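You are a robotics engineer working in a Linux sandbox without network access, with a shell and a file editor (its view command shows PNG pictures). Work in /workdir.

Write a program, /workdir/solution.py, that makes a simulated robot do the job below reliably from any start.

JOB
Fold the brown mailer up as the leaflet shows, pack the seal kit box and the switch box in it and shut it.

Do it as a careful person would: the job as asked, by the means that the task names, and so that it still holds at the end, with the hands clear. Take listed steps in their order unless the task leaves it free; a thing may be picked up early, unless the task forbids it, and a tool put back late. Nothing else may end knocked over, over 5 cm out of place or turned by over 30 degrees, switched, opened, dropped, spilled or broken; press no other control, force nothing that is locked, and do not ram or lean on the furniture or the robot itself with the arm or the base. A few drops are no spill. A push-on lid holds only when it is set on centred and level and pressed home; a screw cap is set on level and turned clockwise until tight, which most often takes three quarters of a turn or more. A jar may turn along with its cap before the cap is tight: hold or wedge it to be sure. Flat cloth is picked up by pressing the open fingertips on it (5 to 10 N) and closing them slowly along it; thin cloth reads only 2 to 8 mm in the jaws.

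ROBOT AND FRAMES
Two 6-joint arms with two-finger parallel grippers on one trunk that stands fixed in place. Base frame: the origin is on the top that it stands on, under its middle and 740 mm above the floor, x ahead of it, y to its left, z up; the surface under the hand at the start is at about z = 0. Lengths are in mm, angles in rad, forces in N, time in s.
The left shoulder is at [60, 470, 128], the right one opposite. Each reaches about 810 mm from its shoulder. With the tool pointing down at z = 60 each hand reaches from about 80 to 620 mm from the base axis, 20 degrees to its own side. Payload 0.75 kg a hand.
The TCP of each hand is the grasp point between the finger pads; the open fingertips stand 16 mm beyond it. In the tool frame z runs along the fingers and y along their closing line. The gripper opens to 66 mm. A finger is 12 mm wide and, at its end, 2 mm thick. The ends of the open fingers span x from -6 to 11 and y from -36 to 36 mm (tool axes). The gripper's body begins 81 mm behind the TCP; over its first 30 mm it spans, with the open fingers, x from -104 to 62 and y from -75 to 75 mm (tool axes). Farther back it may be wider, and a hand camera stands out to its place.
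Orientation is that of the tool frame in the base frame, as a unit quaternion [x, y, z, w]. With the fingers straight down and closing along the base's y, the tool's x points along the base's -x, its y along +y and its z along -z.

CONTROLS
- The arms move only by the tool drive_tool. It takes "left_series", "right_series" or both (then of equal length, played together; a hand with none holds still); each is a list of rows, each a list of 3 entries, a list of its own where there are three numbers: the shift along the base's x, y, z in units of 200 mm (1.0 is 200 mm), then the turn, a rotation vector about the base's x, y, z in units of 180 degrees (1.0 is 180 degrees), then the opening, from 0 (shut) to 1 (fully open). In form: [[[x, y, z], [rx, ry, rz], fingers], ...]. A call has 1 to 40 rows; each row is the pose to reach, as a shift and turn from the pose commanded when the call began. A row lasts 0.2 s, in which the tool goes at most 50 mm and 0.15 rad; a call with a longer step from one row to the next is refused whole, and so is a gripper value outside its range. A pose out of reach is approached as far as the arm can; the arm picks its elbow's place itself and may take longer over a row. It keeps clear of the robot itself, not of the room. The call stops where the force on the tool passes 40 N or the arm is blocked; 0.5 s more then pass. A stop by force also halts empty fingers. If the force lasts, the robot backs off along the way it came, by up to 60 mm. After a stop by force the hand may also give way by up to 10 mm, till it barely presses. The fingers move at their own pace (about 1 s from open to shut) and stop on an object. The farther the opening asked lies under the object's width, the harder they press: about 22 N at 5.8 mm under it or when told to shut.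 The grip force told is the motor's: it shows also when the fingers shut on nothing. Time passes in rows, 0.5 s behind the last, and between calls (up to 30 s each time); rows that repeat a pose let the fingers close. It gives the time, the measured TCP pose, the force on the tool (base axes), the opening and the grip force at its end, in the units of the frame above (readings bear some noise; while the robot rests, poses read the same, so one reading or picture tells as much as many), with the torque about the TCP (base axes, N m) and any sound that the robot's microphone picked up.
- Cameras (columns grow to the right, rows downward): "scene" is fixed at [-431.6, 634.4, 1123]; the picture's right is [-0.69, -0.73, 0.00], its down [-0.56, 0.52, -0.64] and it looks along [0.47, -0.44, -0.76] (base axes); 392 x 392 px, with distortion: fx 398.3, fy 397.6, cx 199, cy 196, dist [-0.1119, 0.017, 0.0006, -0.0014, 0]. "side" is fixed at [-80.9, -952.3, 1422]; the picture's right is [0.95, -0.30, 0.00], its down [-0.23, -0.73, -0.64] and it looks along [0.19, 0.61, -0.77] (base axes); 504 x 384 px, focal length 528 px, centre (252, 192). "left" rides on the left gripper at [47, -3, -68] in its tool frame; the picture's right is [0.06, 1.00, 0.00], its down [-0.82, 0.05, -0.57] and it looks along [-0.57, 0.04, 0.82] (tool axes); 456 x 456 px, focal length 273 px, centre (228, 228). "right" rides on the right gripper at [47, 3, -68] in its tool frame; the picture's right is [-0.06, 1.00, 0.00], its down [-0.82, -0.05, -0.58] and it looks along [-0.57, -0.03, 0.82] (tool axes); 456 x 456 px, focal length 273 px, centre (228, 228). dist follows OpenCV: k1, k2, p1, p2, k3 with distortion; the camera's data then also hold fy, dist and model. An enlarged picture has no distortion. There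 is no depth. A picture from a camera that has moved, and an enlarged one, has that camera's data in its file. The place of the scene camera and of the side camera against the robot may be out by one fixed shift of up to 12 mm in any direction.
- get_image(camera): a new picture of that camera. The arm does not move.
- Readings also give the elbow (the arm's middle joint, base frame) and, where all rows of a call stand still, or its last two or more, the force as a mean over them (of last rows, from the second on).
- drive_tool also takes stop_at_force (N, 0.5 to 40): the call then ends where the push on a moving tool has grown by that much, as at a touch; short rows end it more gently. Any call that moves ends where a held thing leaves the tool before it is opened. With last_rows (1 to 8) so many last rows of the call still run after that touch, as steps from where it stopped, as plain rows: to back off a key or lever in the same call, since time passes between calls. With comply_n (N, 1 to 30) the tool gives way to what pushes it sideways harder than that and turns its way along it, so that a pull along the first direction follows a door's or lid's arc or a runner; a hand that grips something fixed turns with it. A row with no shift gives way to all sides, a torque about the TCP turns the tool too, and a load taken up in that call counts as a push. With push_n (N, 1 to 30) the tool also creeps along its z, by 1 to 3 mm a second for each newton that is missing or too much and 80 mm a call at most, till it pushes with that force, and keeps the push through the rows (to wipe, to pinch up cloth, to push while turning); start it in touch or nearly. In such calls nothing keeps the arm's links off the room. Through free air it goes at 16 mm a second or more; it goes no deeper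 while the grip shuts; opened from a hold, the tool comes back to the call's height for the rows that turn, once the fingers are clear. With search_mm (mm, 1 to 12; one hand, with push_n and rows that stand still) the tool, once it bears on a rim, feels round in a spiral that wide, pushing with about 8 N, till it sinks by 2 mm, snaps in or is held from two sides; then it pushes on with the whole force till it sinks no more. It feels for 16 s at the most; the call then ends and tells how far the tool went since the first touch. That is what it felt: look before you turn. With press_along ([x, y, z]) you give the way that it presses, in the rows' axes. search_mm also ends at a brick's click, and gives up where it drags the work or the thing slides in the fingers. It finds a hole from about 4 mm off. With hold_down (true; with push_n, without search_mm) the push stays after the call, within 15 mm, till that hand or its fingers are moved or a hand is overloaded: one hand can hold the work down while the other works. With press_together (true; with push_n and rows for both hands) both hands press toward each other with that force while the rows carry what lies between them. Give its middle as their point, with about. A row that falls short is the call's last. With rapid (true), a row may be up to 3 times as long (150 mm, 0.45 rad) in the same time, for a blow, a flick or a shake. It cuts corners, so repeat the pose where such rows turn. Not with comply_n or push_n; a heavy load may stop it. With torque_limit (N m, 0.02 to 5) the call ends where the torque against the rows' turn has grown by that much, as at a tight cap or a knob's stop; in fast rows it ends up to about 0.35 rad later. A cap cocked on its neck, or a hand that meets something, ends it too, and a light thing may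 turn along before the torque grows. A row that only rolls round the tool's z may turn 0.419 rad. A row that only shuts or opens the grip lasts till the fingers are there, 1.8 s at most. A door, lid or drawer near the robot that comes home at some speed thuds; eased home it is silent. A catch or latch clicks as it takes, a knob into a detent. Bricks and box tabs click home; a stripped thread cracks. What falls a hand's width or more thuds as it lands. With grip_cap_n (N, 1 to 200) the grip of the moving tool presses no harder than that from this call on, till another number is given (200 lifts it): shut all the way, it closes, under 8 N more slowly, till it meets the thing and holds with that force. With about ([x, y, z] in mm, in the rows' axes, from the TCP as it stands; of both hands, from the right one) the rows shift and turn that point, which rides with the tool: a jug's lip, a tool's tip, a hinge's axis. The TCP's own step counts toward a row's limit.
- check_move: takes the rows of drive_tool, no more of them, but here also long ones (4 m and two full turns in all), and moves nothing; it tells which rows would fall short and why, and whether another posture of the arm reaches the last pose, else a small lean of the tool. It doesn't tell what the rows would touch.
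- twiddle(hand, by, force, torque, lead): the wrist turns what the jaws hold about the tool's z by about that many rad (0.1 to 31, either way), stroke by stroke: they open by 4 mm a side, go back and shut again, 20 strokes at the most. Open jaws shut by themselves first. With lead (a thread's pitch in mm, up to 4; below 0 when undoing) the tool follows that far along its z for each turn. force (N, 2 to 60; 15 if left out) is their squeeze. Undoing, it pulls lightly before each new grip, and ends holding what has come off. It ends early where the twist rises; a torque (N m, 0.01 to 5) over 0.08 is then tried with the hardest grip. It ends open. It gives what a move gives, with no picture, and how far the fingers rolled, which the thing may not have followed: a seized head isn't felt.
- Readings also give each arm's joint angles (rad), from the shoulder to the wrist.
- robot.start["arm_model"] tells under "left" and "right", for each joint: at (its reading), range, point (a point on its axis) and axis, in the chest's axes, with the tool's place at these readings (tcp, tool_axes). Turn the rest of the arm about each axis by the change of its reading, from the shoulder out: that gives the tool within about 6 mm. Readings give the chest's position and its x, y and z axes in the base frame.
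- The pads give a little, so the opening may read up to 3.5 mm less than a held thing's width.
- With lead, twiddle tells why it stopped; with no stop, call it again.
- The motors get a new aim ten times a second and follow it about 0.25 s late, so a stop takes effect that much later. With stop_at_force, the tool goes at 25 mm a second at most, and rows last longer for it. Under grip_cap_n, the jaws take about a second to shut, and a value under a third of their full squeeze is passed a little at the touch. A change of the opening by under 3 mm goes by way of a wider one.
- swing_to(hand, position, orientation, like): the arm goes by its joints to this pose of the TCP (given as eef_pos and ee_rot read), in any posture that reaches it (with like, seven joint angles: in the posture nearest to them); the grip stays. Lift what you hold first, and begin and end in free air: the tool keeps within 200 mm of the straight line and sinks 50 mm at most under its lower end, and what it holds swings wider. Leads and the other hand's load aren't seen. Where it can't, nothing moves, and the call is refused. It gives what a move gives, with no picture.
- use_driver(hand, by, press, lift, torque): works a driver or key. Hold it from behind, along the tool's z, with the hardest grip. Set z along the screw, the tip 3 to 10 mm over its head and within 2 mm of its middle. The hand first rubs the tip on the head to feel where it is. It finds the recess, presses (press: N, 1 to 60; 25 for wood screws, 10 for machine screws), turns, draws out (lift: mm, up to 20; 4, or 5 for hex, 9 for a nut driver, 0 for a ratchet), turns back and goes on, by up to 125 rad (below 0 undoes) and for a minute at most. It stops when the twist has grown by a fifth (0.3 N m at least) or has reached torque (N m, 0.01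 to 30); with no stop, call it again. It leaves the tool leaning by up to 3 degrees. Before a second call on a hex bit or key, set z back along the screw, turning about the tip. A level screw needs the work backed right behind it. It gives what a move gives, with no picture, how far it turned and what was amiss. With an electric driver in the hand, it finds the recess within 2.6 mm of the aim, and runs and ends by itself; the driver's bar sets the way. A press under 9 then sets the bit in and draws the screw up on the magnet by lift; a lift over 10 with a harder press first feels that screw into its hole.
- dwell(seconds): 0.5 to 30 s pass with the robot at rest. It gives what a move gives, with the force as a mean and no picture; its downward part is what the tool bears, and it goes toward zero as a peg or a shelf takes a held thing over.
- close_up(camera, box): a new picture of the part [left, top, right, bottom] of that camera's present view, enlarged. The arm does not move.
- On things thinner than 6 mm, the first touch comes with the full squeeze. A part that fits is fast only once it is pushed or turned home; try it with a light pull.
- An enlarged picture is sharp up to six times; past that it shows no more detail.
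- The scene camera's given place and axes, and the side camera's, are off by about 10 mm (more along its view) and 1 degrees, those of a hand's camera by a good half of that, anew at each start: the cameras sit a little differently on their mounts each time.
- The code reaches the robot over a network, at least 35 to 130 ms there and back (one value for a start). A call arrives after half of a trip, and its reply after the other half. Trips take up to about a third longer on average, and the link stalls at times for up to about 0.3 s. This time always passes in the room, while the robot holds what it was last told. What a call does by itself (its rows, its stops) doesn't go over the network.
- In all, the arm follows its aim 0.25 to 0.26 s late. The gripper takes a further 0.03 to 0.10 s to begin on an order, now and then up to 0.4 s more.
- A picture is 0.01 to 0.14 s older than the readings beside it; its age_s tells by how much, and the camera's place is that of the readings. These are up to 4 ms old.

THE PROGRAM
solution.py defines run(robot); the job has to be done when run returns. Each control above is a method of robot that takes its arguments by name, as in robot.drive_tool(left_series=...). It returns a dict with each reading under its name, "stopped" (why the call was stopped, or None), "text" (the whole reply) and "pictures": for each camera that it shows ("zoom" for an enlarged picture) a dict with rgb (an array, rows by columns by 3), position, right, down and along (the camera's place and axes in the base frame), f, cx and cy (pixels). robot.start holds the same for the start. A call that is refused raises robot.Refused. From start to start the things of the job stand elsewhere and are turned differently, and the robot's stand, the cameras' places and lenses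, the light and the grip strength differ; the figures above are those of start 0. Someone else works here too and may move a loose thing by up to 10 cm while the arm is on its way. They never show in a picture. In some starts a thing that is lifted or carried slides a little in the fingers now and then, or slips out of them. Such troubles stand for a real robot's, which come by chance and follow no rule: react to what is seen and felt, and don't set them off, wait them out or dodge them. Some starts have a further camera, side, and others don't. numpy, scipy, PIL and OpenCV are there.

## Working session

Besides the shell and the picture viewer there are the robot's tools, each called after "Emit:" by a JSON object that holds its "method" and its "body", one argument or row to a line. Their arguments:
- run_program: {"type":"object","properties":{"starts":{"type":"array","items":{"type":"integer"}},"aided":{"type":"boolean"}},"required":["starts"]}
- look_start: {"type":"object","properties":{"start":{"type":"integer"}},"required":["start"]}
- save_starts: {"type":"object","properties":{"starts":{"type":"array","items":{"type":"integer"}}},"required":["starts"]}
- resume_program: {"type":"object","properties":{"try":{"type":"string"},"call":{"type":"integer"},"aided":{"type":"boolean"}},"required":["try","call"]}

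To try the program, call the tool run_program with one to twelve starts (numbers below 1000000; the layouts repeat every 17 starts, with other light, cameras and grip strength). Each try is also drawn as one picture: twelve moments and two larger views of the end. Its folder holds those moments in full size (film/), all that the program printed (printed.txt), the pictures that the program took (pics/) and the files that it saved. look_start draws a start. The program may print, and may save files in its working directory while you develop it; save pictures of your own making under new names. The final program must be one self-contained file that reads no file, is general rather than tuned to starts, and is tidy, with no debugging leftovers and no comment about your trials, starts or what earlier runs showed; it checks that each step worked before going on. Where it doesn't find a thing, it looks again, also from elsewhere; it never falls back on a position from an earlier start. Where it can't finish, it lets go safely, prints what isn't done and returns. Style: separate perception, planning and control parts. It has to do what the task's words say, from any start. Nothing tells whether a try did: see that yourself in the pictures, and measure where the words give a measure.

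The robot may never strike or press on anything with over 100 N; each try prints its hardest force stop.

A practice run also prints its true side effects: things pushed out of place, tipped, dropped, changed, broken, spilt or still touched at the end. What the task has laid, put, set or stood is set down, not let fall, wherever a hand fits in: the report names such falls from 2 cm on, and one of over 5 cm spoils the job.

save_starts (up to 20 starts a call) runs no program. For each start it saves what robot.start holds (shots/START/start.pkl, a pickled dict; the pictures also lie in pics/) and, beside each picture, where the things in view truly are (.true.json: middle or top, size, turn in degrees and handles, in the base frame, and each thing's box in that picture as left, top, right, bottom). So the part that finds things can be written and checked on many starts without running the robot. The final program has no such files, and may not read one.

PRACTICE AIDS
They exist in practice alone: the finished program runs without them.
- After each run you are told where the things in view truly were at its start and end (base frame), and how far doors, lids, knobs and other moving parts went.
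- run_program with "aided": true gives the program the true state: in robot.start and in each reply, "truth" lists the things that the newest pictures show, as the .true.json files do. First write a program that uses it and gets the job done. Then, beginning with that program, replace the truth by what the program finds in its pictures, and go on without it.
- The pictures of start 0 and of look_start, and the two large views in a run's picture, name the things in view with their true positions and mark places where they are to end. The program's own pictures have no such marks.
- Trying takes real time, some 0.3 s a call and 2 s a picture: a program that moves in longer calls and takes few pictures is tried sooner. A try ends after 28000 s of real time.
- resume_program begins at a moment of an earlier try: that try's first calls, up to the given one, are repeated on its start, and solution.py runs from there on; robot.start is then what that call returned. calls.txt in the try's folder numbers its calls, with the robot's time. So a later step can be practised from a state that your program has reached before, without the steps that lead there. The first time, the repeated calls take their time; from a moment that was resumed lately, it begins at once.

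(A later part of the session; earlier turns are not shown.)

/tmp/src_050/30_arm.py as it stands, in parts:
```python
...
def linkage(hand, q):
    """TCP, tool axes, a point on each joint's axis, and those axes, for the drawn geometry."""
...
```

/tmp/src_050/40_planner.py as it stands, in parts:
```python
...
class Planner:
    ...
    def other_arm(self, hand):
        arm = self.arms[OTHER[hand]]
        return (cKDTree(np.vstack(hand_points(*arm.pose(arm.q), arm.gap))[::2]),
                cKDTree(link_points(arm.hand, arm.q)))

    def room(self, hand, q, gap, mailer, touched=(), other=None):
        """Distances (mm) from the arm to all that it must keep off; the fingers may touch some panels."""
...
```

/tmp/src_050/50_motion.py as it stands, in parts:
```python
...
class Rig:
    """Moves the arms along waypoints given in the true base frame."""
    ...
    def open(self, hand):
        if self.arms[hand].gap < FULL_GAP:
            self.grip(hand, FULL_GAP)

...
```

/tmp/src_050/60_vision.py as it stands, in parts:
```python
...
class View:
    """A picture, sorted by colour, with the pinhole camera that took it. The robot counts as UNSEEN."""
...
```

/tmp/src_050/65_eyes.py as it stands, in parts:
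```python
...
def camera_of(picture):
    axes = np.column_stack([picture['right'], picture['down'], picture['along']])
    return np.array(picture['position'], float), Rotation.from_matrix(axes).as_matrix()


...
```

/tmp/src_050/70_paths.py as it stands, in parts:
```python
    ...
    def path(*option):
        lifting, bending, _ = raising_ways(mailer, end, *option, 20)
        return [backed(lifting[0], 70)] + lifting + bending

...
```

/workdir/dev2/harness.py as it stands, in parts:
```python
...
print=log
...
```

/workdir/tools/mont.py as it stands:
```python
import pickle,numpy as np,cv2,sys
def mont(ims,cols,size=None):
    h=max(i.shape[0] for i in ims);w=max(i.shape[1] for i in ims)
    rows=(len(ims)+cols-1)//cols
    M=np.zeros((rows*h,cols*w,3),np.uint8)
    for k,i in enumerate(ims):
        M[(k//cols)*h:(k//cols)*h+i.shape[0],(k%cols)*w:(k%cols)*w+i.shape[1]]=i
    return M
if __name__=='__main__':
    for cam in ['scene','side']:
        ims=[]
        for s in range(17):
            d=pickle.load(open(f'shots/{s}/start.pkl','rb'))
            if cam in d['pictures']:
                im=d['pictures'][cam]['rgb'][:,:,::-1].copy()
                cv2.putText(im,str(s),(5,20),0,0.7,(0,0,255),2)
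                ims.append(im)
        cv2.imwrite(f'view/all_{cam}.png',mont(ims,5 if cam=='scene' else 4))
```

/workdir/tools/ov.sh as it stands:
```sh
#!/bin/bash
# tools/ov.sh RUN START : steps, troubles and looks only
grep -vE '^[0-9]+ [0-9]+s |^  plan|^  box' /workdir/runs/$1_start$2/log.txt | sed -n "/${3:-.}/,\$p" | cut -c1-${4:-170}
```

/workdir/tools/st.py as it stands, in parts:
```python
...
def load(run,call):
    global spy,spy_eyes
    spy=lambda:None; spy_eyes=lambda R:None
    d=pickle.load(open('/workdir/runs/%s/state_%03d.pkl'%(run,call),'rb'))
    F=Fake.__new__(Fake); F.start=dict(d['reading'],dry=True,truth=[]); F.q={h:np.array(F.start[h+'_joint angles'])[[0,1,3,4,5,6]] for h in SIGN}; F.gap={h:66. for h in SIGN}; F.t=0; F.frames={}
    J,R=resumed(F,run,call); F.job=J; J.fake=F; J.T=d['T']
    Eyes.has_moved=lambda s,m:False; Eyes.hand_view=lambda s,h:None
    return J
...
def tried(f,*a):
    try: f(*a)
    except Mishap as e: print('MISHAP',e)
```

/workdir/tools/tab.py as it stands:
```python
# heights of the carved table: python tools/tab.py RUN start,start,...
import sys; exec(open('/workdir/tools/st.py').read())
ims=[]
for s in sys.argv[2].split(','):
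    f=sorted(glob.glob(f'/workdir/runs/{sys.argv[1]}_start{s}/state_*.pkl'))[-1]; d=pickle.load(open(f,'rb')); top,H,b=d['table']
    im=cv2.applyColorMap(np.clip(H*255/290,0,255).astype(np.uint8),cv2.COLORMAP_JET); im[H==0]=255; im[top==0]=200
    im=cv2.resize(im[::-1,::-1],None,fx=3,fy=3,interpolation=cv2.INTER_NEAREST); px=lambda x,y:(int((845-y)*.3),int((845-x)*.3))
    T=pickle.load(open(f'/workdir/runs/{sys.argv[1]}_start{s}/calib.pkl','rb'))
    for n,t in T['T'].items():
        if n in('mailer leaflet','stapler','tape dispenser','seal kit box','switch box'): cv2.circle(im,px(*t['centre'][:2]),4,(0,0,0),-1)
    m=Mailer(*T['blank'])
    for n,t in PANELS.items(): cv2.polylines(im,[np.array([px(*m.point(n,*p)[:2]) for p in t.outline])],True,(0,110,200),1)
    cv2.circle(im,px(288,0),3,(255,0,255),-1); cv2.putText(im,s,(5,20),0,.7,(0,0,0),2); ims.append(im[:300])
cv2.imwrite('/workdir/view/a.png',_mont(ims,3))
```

View /workdir/view/a.png

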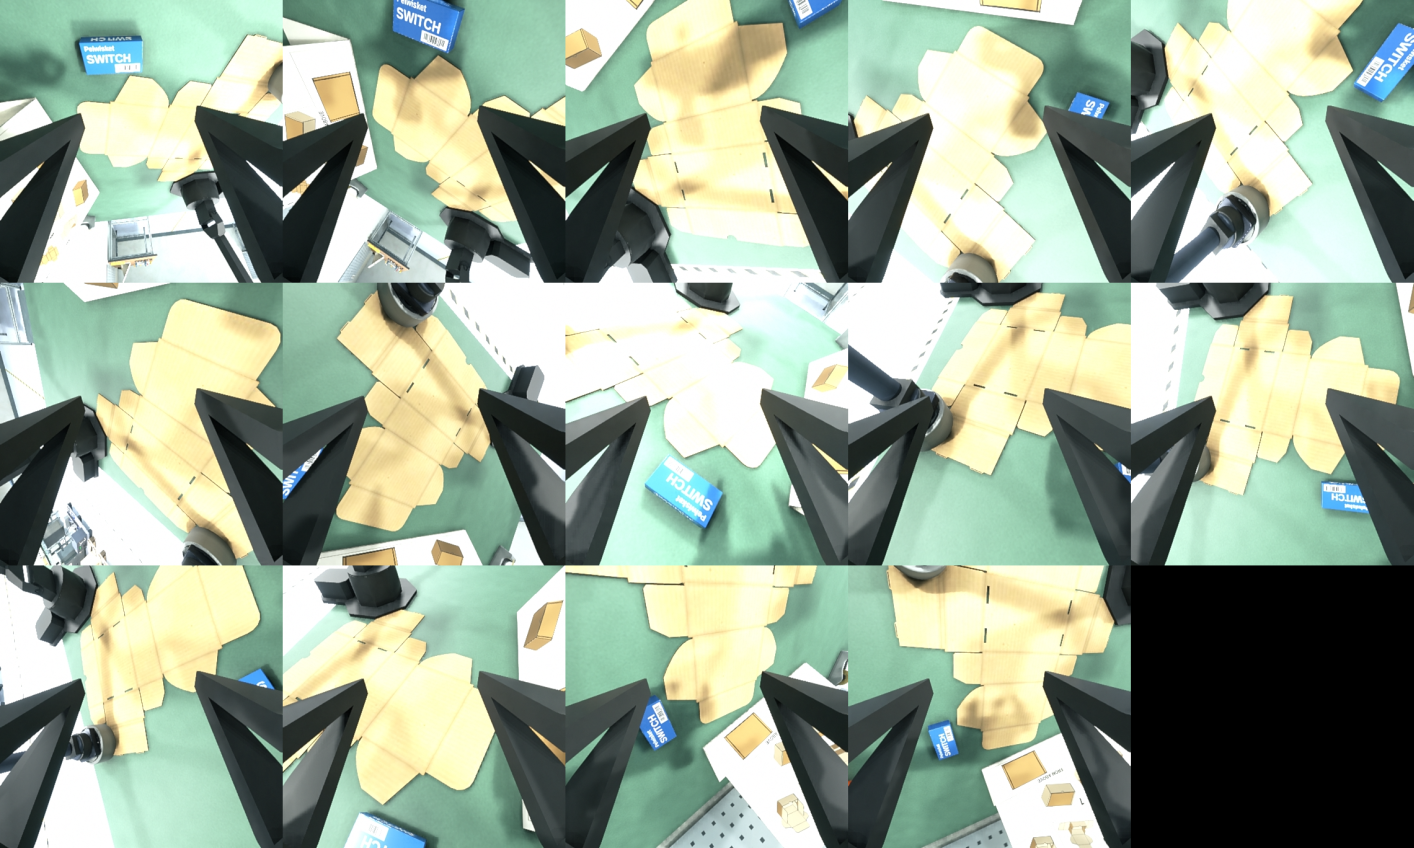

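```bash
cd /workdir; cat > tools/kinds.py <<'E'
import sys,glob,json; sys.path.insert(0,'/workdir/tools')
exec(''.join(open(f).read() for f in sorted(glob.glob('/workdir/src/*.py'))))
from mont import mont
PAL=np.array([(0,0,0),(0,140,0),(40,110,170),(0,80,255),(255,80,0),(210,210,210),(255,0,255)],np.uint8)
def vw(f):
    d=json.load(open(f[:-3]+'json')); d['rgb']=cv2.imread(f)[:,:,::-1].copy(); v=View(d,*camera_of(d)); v.rgb=d['rgb']; return v
def pairs(vs,cols,scale,out='/workdir/view/a.png'):
    ims=[]
    for v in vs: ims+=[v.rgb[:,:,::-1],PAL[v.kinds]]
    cv2.imwrite(out,cv2.resize(mont(ims,cols),None,fx=scale,fy=scale,interpolation=cv2.INTER_AREA))
E
python3 - <<'E'
exec(open('/workdir/tools/kinds.py').read())
fs=[sorted(glob.glob('runs/050_start%d/pics/*_right.png'%s))[3:17] for s in (39,45,40)]
vs=[vw(f) for f in [fs[0][k] for k in (0,3,4,7)]+[fs[1][k] for k in (0,3,6,9)]+[fs[2][k] for k in (0,3,6,9)]]
pairs(vs,8,.42)
E
```

```text
(no output)
```

View /workdir/view/a.png

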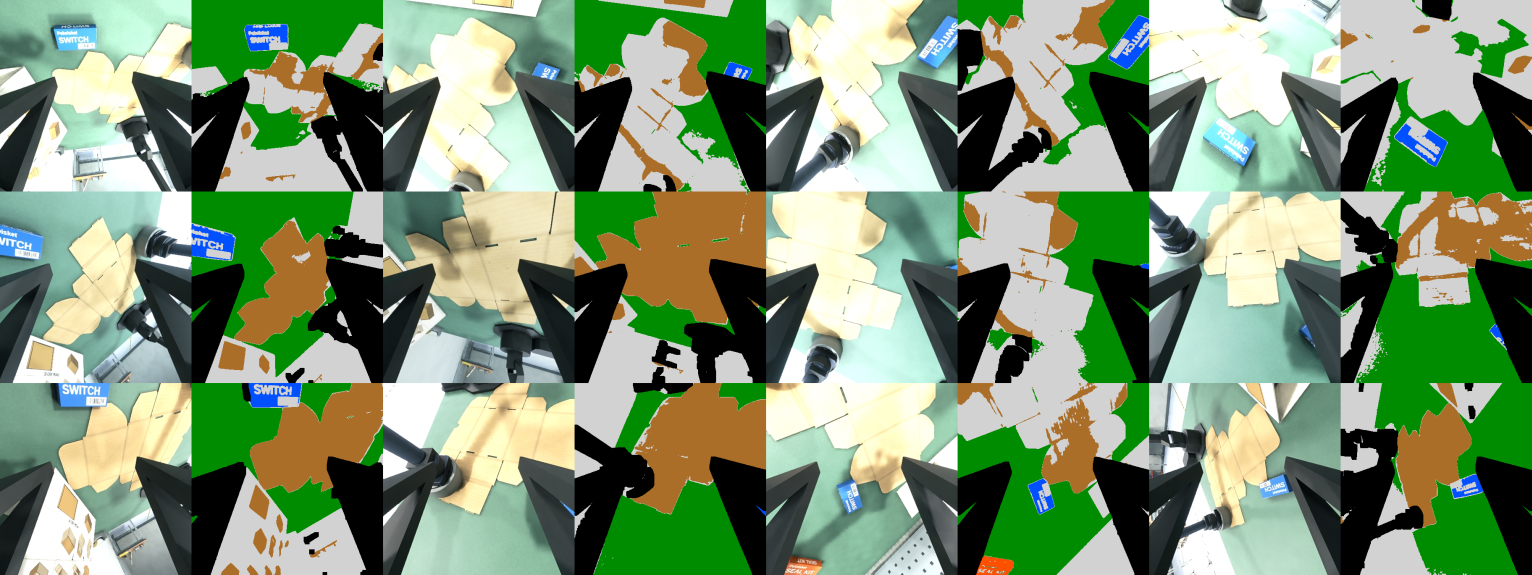

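```bash
cd /workdir; python3 - <<'E'
exec(open('/workdir/tools/kinds.py').read())
fs=[sorted(glob.glob('runs/050_start%d/pics/*_right.png'%s))[3:17] for s in (39,45,40)]
vs=[vw(f) for f in [fs[0][k] for k in (0,3,4,7)]+[fs[1][k] for k in (0,3,6,9)]+[fs[2][k] for k in (0,3,6,9)]]
ims=[]
for v in vs:
    r,g,b=cv2.split(cv2.GaussianBlur(v.rgb.astype(np.float32),(0,0),.8))
    d=np.digitize(r-b,[-8,0,4,8,12,18,26,40]); P=np.array([(90,0,0),(200,80,0),(230,230,230),(200,200,0),(0,200,0),(0,230,230),(0,140,255),(0,0,255),(0,0,130)],np.uint8)
    ims+=[v.rgb[:,:,::-1],P[d]]
cv2.imwrite('view/a.png',cv2.resize(mont(ims,8),None,fx=.42,fy=.42,interpolation=cv2.INTER_AREA))
for k,pts in ((1,[(250,130),(200,330),(300,10),(400,60)]),(3,[(250,230),(130,80),(340,80),(430,200)]),(6,[(250,300),(150,100),(350,60)]),(7,[(220,230),(200,100),(20,100),(250,400)])):
    print(k,[vs[k].rgb[y-2:y+3,x-2:x+3].mean((0,1)).round().tolist() for x,y in pts])
E
```

```text
1 [[255.0, 255.0, 236.0], [255.0, 255.0, 255.0], [255.0, 231.0, 153.0], [132.0, 187.0, 157.0]]
3 [[255.0, 255.0, 254.0], [255.0, 255.0, 234.0], [227.0, 255.0, 254.0], [154.0, 162.0, 160.0]]
6 [[254.0, 254.0, 229.0], [255.0, 255.0, 233.0], [69.0, 110.0, 98.0]]
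7 [[254.0, 252.0, 211.0], [255.0, 255.0, 226.0], [148.0, 166.0, 186.0], [152.0, 207.0, 191.0]]
```

View /workdir/view/a.png

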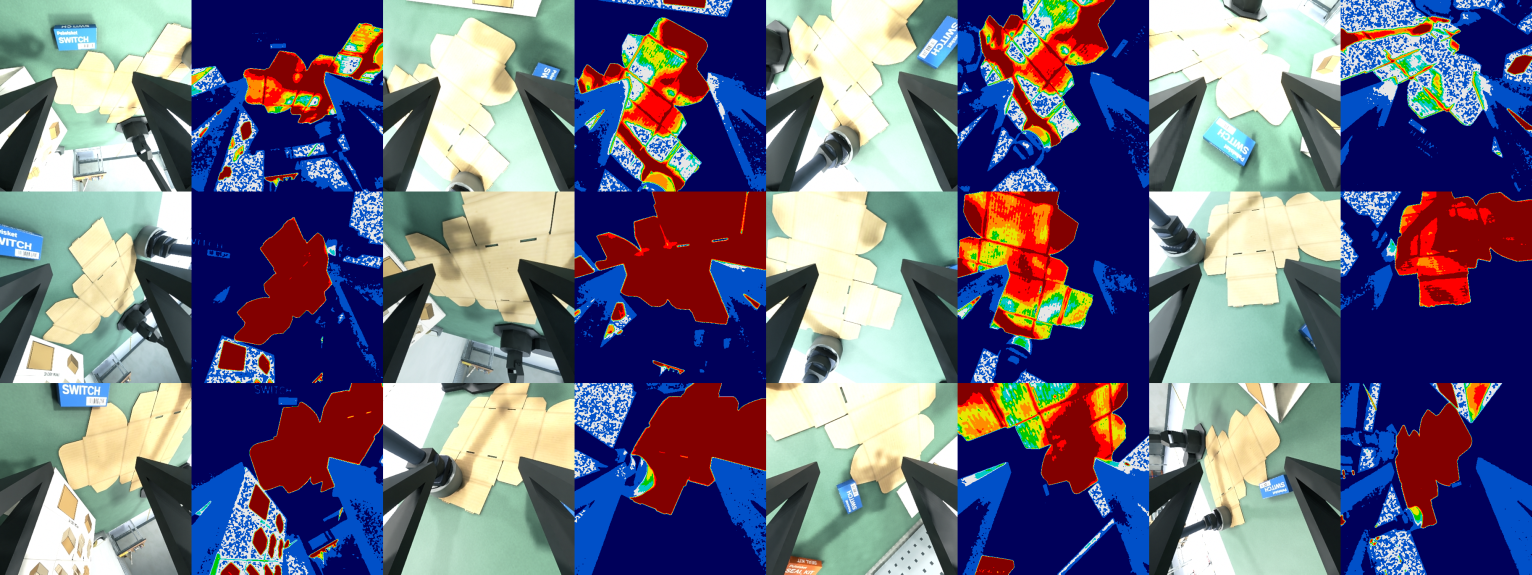

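```bash
cd /workdir; nproc; sed -n '195,226p' runs/050_start40/log.txt | cut -c1-170; grep -n "efus" runs/050_start40/calls.txt | head -3; sed -n '/^ *30[3-7][ :.]/p' runs/050_start40/calls.txt | cut -c1-400; echo; tools/ov.sh 050 48 . 200 | head -20; grep "  plan" runs/050_start48/log.txt | cut -c1-200 | tail -8
```

```text
2
274 300s sw l e1/0 F[0 0 3] g65.9/0 M(112,167,-15) 
277 301s dr l e2/0 F[1 0 1] g62.8/0 M(112,167,-15) 
278 302s dr l e2/1 F[ 0 -1 2] g62.8/0 M(112,167,-15) 
279 303s dr l e2/1 F[-3 0 25] g62.6/0 M(112,167,-15) 
280 304s dr l e0/0 F[ 0 0 -4] g62.9/0 M(112,167,-15) 
281 305s dr l e2/0 F[0 0 1] g62.9/0 M(112,167,-15) 
282 306s dr l e1/0 F[-1 4 20] g62.0/0 M(112,167,-15) 
283 307s dr l e1/0 F[ 0 0 -4] g63.1/0 M(112,167,-15) 
284 308s dr l e1/0 F[ 0 -1 7] g63.1/0 M(112,167,-15) 
285 310s dr l e1/0 F[-2 3 0] g63.1/0 M(111,164,-15) 
286 311s dr l e0/0 F[ 1 0 15] g63.3/0 M(111,164,-15) 
287 317s dr l e1/0 F[ 0 -3 13] g62.7/5 M(111,164,-15) 
288 320s dr l e1/1 F[ 0 7 14] g60.9/3 M(111,164,-15) lbe=31
289 321s dr l e2/0 F[ 0 0 -2] g66.0/0 M(111,163,-15) lbe=9
290 322s dr l e2/0 F[-1 0 -3] g66.0/0 M(111,163,-15) 
291 324s dr l e1/0 F[0 0 3] g62.8/0 M(111,163,-15) 
292 326s dr l e1/0 F[-3 3 0] g62.8/0 M(110,161,-15) 
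293 326s dr l e0/0 F[ 2 2 23] g62.8/0 M(110,161,-15) 
294 332s dr l e1/0 F[ 1 2 22] g61.7/6 M(110,161,-15) 
295 336s dr l e3/1 F[ 2 7 11] g53.4/3 M(108,156,-15) lbe=53
296 338s dr l e3/0 F[ 1 -1 -2] g66.0/0 M(108,155,-15) lbe=23
297 339s dr l e4/0 F[ 1 0 -1] g66.0/0 M(108,155,-15) 
298 341s dr l e1/0 F[ 2 -4 1] g66.0/0 M(108,155,-15) 
299 342s sw l e1/0 F[ 0 -1 -3] g66.0/0 M(108,155,-15) 
300 344s dw M(108,155,-15) 
302 345s dw M(108,155,-15) 
  look M(104,155,-14) lbe=22 lo=2 li=-4 ri=-3 | d(-4.1,0.5,0.8) li=-4/-0 share 0.88 1.0s
  plan ('left', 32, 1) flip 1 {'table': 5, 'things': 7, 'shoulder': 8} 0.2s
306 345s sw l e0/0 F[ 0 -2 -1] g66.0/0 M(108,155,-15)  MISHAP swing_to was refused: it found no way there; nothing moved
raising the back wall: swing_to was refused: it found no way there; nothing moved
307 348s sw l e1/0 F[ 0 2 -3] g66.0/0 M(108,155,-15) 
308 349s dw M(108,155,-15) 
303 345.2 s get_image
304 345.3 s close_up
305 345.4 s close_up
306 347.8 s swing_to
307 349.0 s dwell

  calibrated M(259,-14,148)  | d(6.6,2.6,0.1)  ['scene', 'side'] 6s [array([-0.3,  0. ,  0.7, -0.2, -2.2,  0.3]), array([-0.6, -0.1, -0.2,  2.8, -2.1,  2.3])]
  look M(259,-15,148)  | d(7.1,2.4,0.3)  share 0.84 0.3s
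#### clearing the seal kit box away at call 144
  look M(259,-15,148) li=-2 ri=-2 | d(7.2,2.4,0.3)  share 0.83 0.3s
#### turning the blank round at call 172
turning the blank round: no hand has room for this
  look M(257,-14,148)  | d(7.1,2.5,0.3)  share 0.81 0.3s
#### turning the blank round at call 189
turning the blank round: no hand has room for this
  look M(256,-14,148)  | d(7.1,2.7,0.3)  share 0.82 0.3s
#### turning the blank round at call 206
turning the blank round: no hand has room for this
  look M(258,-15,148)  | d(6.8,2.5,0.3)  share 0.82 0.3s
#### turning the blank round at call 223
turning the blank round: no hand has room for this
  look M(258,-15,148) ri=-2 | d(7.0,2.3,0.3)  share 0.83 0.3s
FAILED turning the blank round keeps failing
  plan ('left', -90.0)  23 {} 0.0s
  plan ('right', (-30, 205), 90)  -32 {'mast': -31, 'things': 1} 0.1s
  plan ('left', -90.0)  23 {} 0.0s
  plan ('right', (-95, 120), 90)  -36 {'mast': -36} 0.1s
  plan ('left', -90.0)  23 {} 0.0s
  plan ('right', (-30, 205), 90)  -35 {'mast': -34, 'things': 0} 0.1s
  plan ('left', -90.0)  23 {} 0.0s
  plan ('right', (-30, 205), 90)  -32 {'mast': -31, 'things': 0} 0.1s
```

```bash
cd /workdir; ls runs/050_start40/state*; sed -n '226,234p' runs/050_start40/log.txt | cut -c1-150; python3 - <<'E'
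exec(open('/workdir/tools/st.py').read())
import glob
c=sorted(int(f[-7:-4]) for f in glob.glob('/workdir/runs/050_start40/state_*'))[-2]
J=load('050_start40',c)
o=Rig.order
n=[0]
def order(s,hand,j):
    n[0]+=1
    if n[0]<4:
        q0=s.arms[hand].commanded; print(hand,q0.round(2).tolist(),'->',j.round(2).tolist(),linkage(hand,q0)[0],linkage(hand,j)[0])
        for q in np.linspace(q0,j,9): print('   ',linkage(hand,q)[0],{k:int(v) for k,v in s.planner.room(hand,q,66,J.mailer,(),s.planner.other_arm(hand)).items() if v<60})
    o(s,hand,j)
Rig.order=order
tried(J.raise_wall,'back')
E
```

```text
runs/050_start40/state_246.pkl
runs/050_start40/state_273.pkl
runs/050_start40/state_314.pkl
runs/050_start40/state_321.pkl
runs/050_start40/state_328.pkl
308 349s dw M(108,155,-15) 
310 351s sw r e1/0 F[-1 -6 -4] g66.0/0 M(108,155,-15) 
311 352s dw M(108,155,-15) 
  look M(103,156,-14) lbe=22 lo=2 li=-4 ri=-3 | d(-4.3,0.7,0.8) li=-4/-0 share 0.85 1.2s
#### raising the back wall at call 314
  plan ('left', 32, 1) flip 1 {'table': 5, 'things': 7, 'shoulder': 8} 0.2s
  plan ('left', 32, 1) flip 1 {'table': 5, 'things': 7, 'shoulder': 8} 0.2s
315 352s sw l e0/0 F[-1 2 -1] g66.0/0 M(108,155,-15)  MISHAP swing_to was refused: it found no way there; nothing moved
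raising the back wall: swing_to was refused: it found no way there; nothing moved
left [0.83, -0.69, 1.81, 0.15, 1.8, -0.53] -> [0.55, -0.31, 1.78, -1.17, 0.09, 1.09] [152.7 326.9 334.6] [463.9 242.1 472.7]
    [152.7 326.9 334.6] {}
    [216.7 315.8 337.4] {}
    [278.2 311.9 349.5] {}
    [333.3 311.2 370. ] {}
    [379.4 309.3 396.1] {}
    [415.2 302.6 424. ] {}
    [440.7 289.  449.1] {}
    [456.5 268.2 466.6] {}
    [463.9 242.1 472.7] {}
left [0.55, -0.31, 1.78, -1.17, 0.09, 1.09] -> [0.27, 0.07, 1.77, -2.47, -1.61, 2.71] [463.9 242.1 472.7] [334.4 264.4 196.2]
    [463.9 242.1 472.7] {}
    [464.1 214.1 464.4] {}
    [458.2 188.5 441.7] {}
    [447.1 169.9 406.4] {}
    [431.2 162.2 361.7] {}
    [411.  168.1 312.8] {}
    [387.4 188.2 265.2] {}
    [361.2 221.4 224.8] {}
    [334.4 264.4 196.2] {'things': 46}
left [0.27, 0.07, 1.77, -2.47, -1.61, 2.71] -> [0.27, 0.27, 2.0, -2.47, -1.62, 2.71] [334.4 264.4 196.2] [276.7 280.7  95.1]
    [334.4 264.4 196.2] {'things': 46}
    [329.3 265.9 181.5] {'things': 39}
    [323.6 267.5 167.4] {'things': 30}
    [317.2 269.3 153.8] {'things': 22}
    [310.2 271.3 140.7] {'things': 21}
    [302.6 273.4 128.3] {'things': 16}
    [294.5 275.7 116.6] {'things': 12}
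    [285.8 278.2 105.5] {'table': 59, 'things': 9}
    [276.7 280.7  95.1] {'table': 48, 'things': 8, 'left back ear': 49}
```

```bash
cd /workdir; python3 tools/tab.py 050 48; python3 - <<'E'
import cv2,glob,sys; sys.path.insert(0,'/workdir/tools')
from mont import mont
a=cv2.imread('/workdir/view/a.png'); fs=sorted(glob.glob('/workdir/runs/050_start48/pics/*_zoom.png'))[:2]
ims=[cv2.resize(i,None,fx=520/i.shape[0],fy=520/i.shape[0]) for i in [a]+[cv2.imread(f) for f in fs]]
import numpy as np; cv2.imwrite('/workdir/view/a.png',np.hstack(ims))
E
```

```text
(no output)
```

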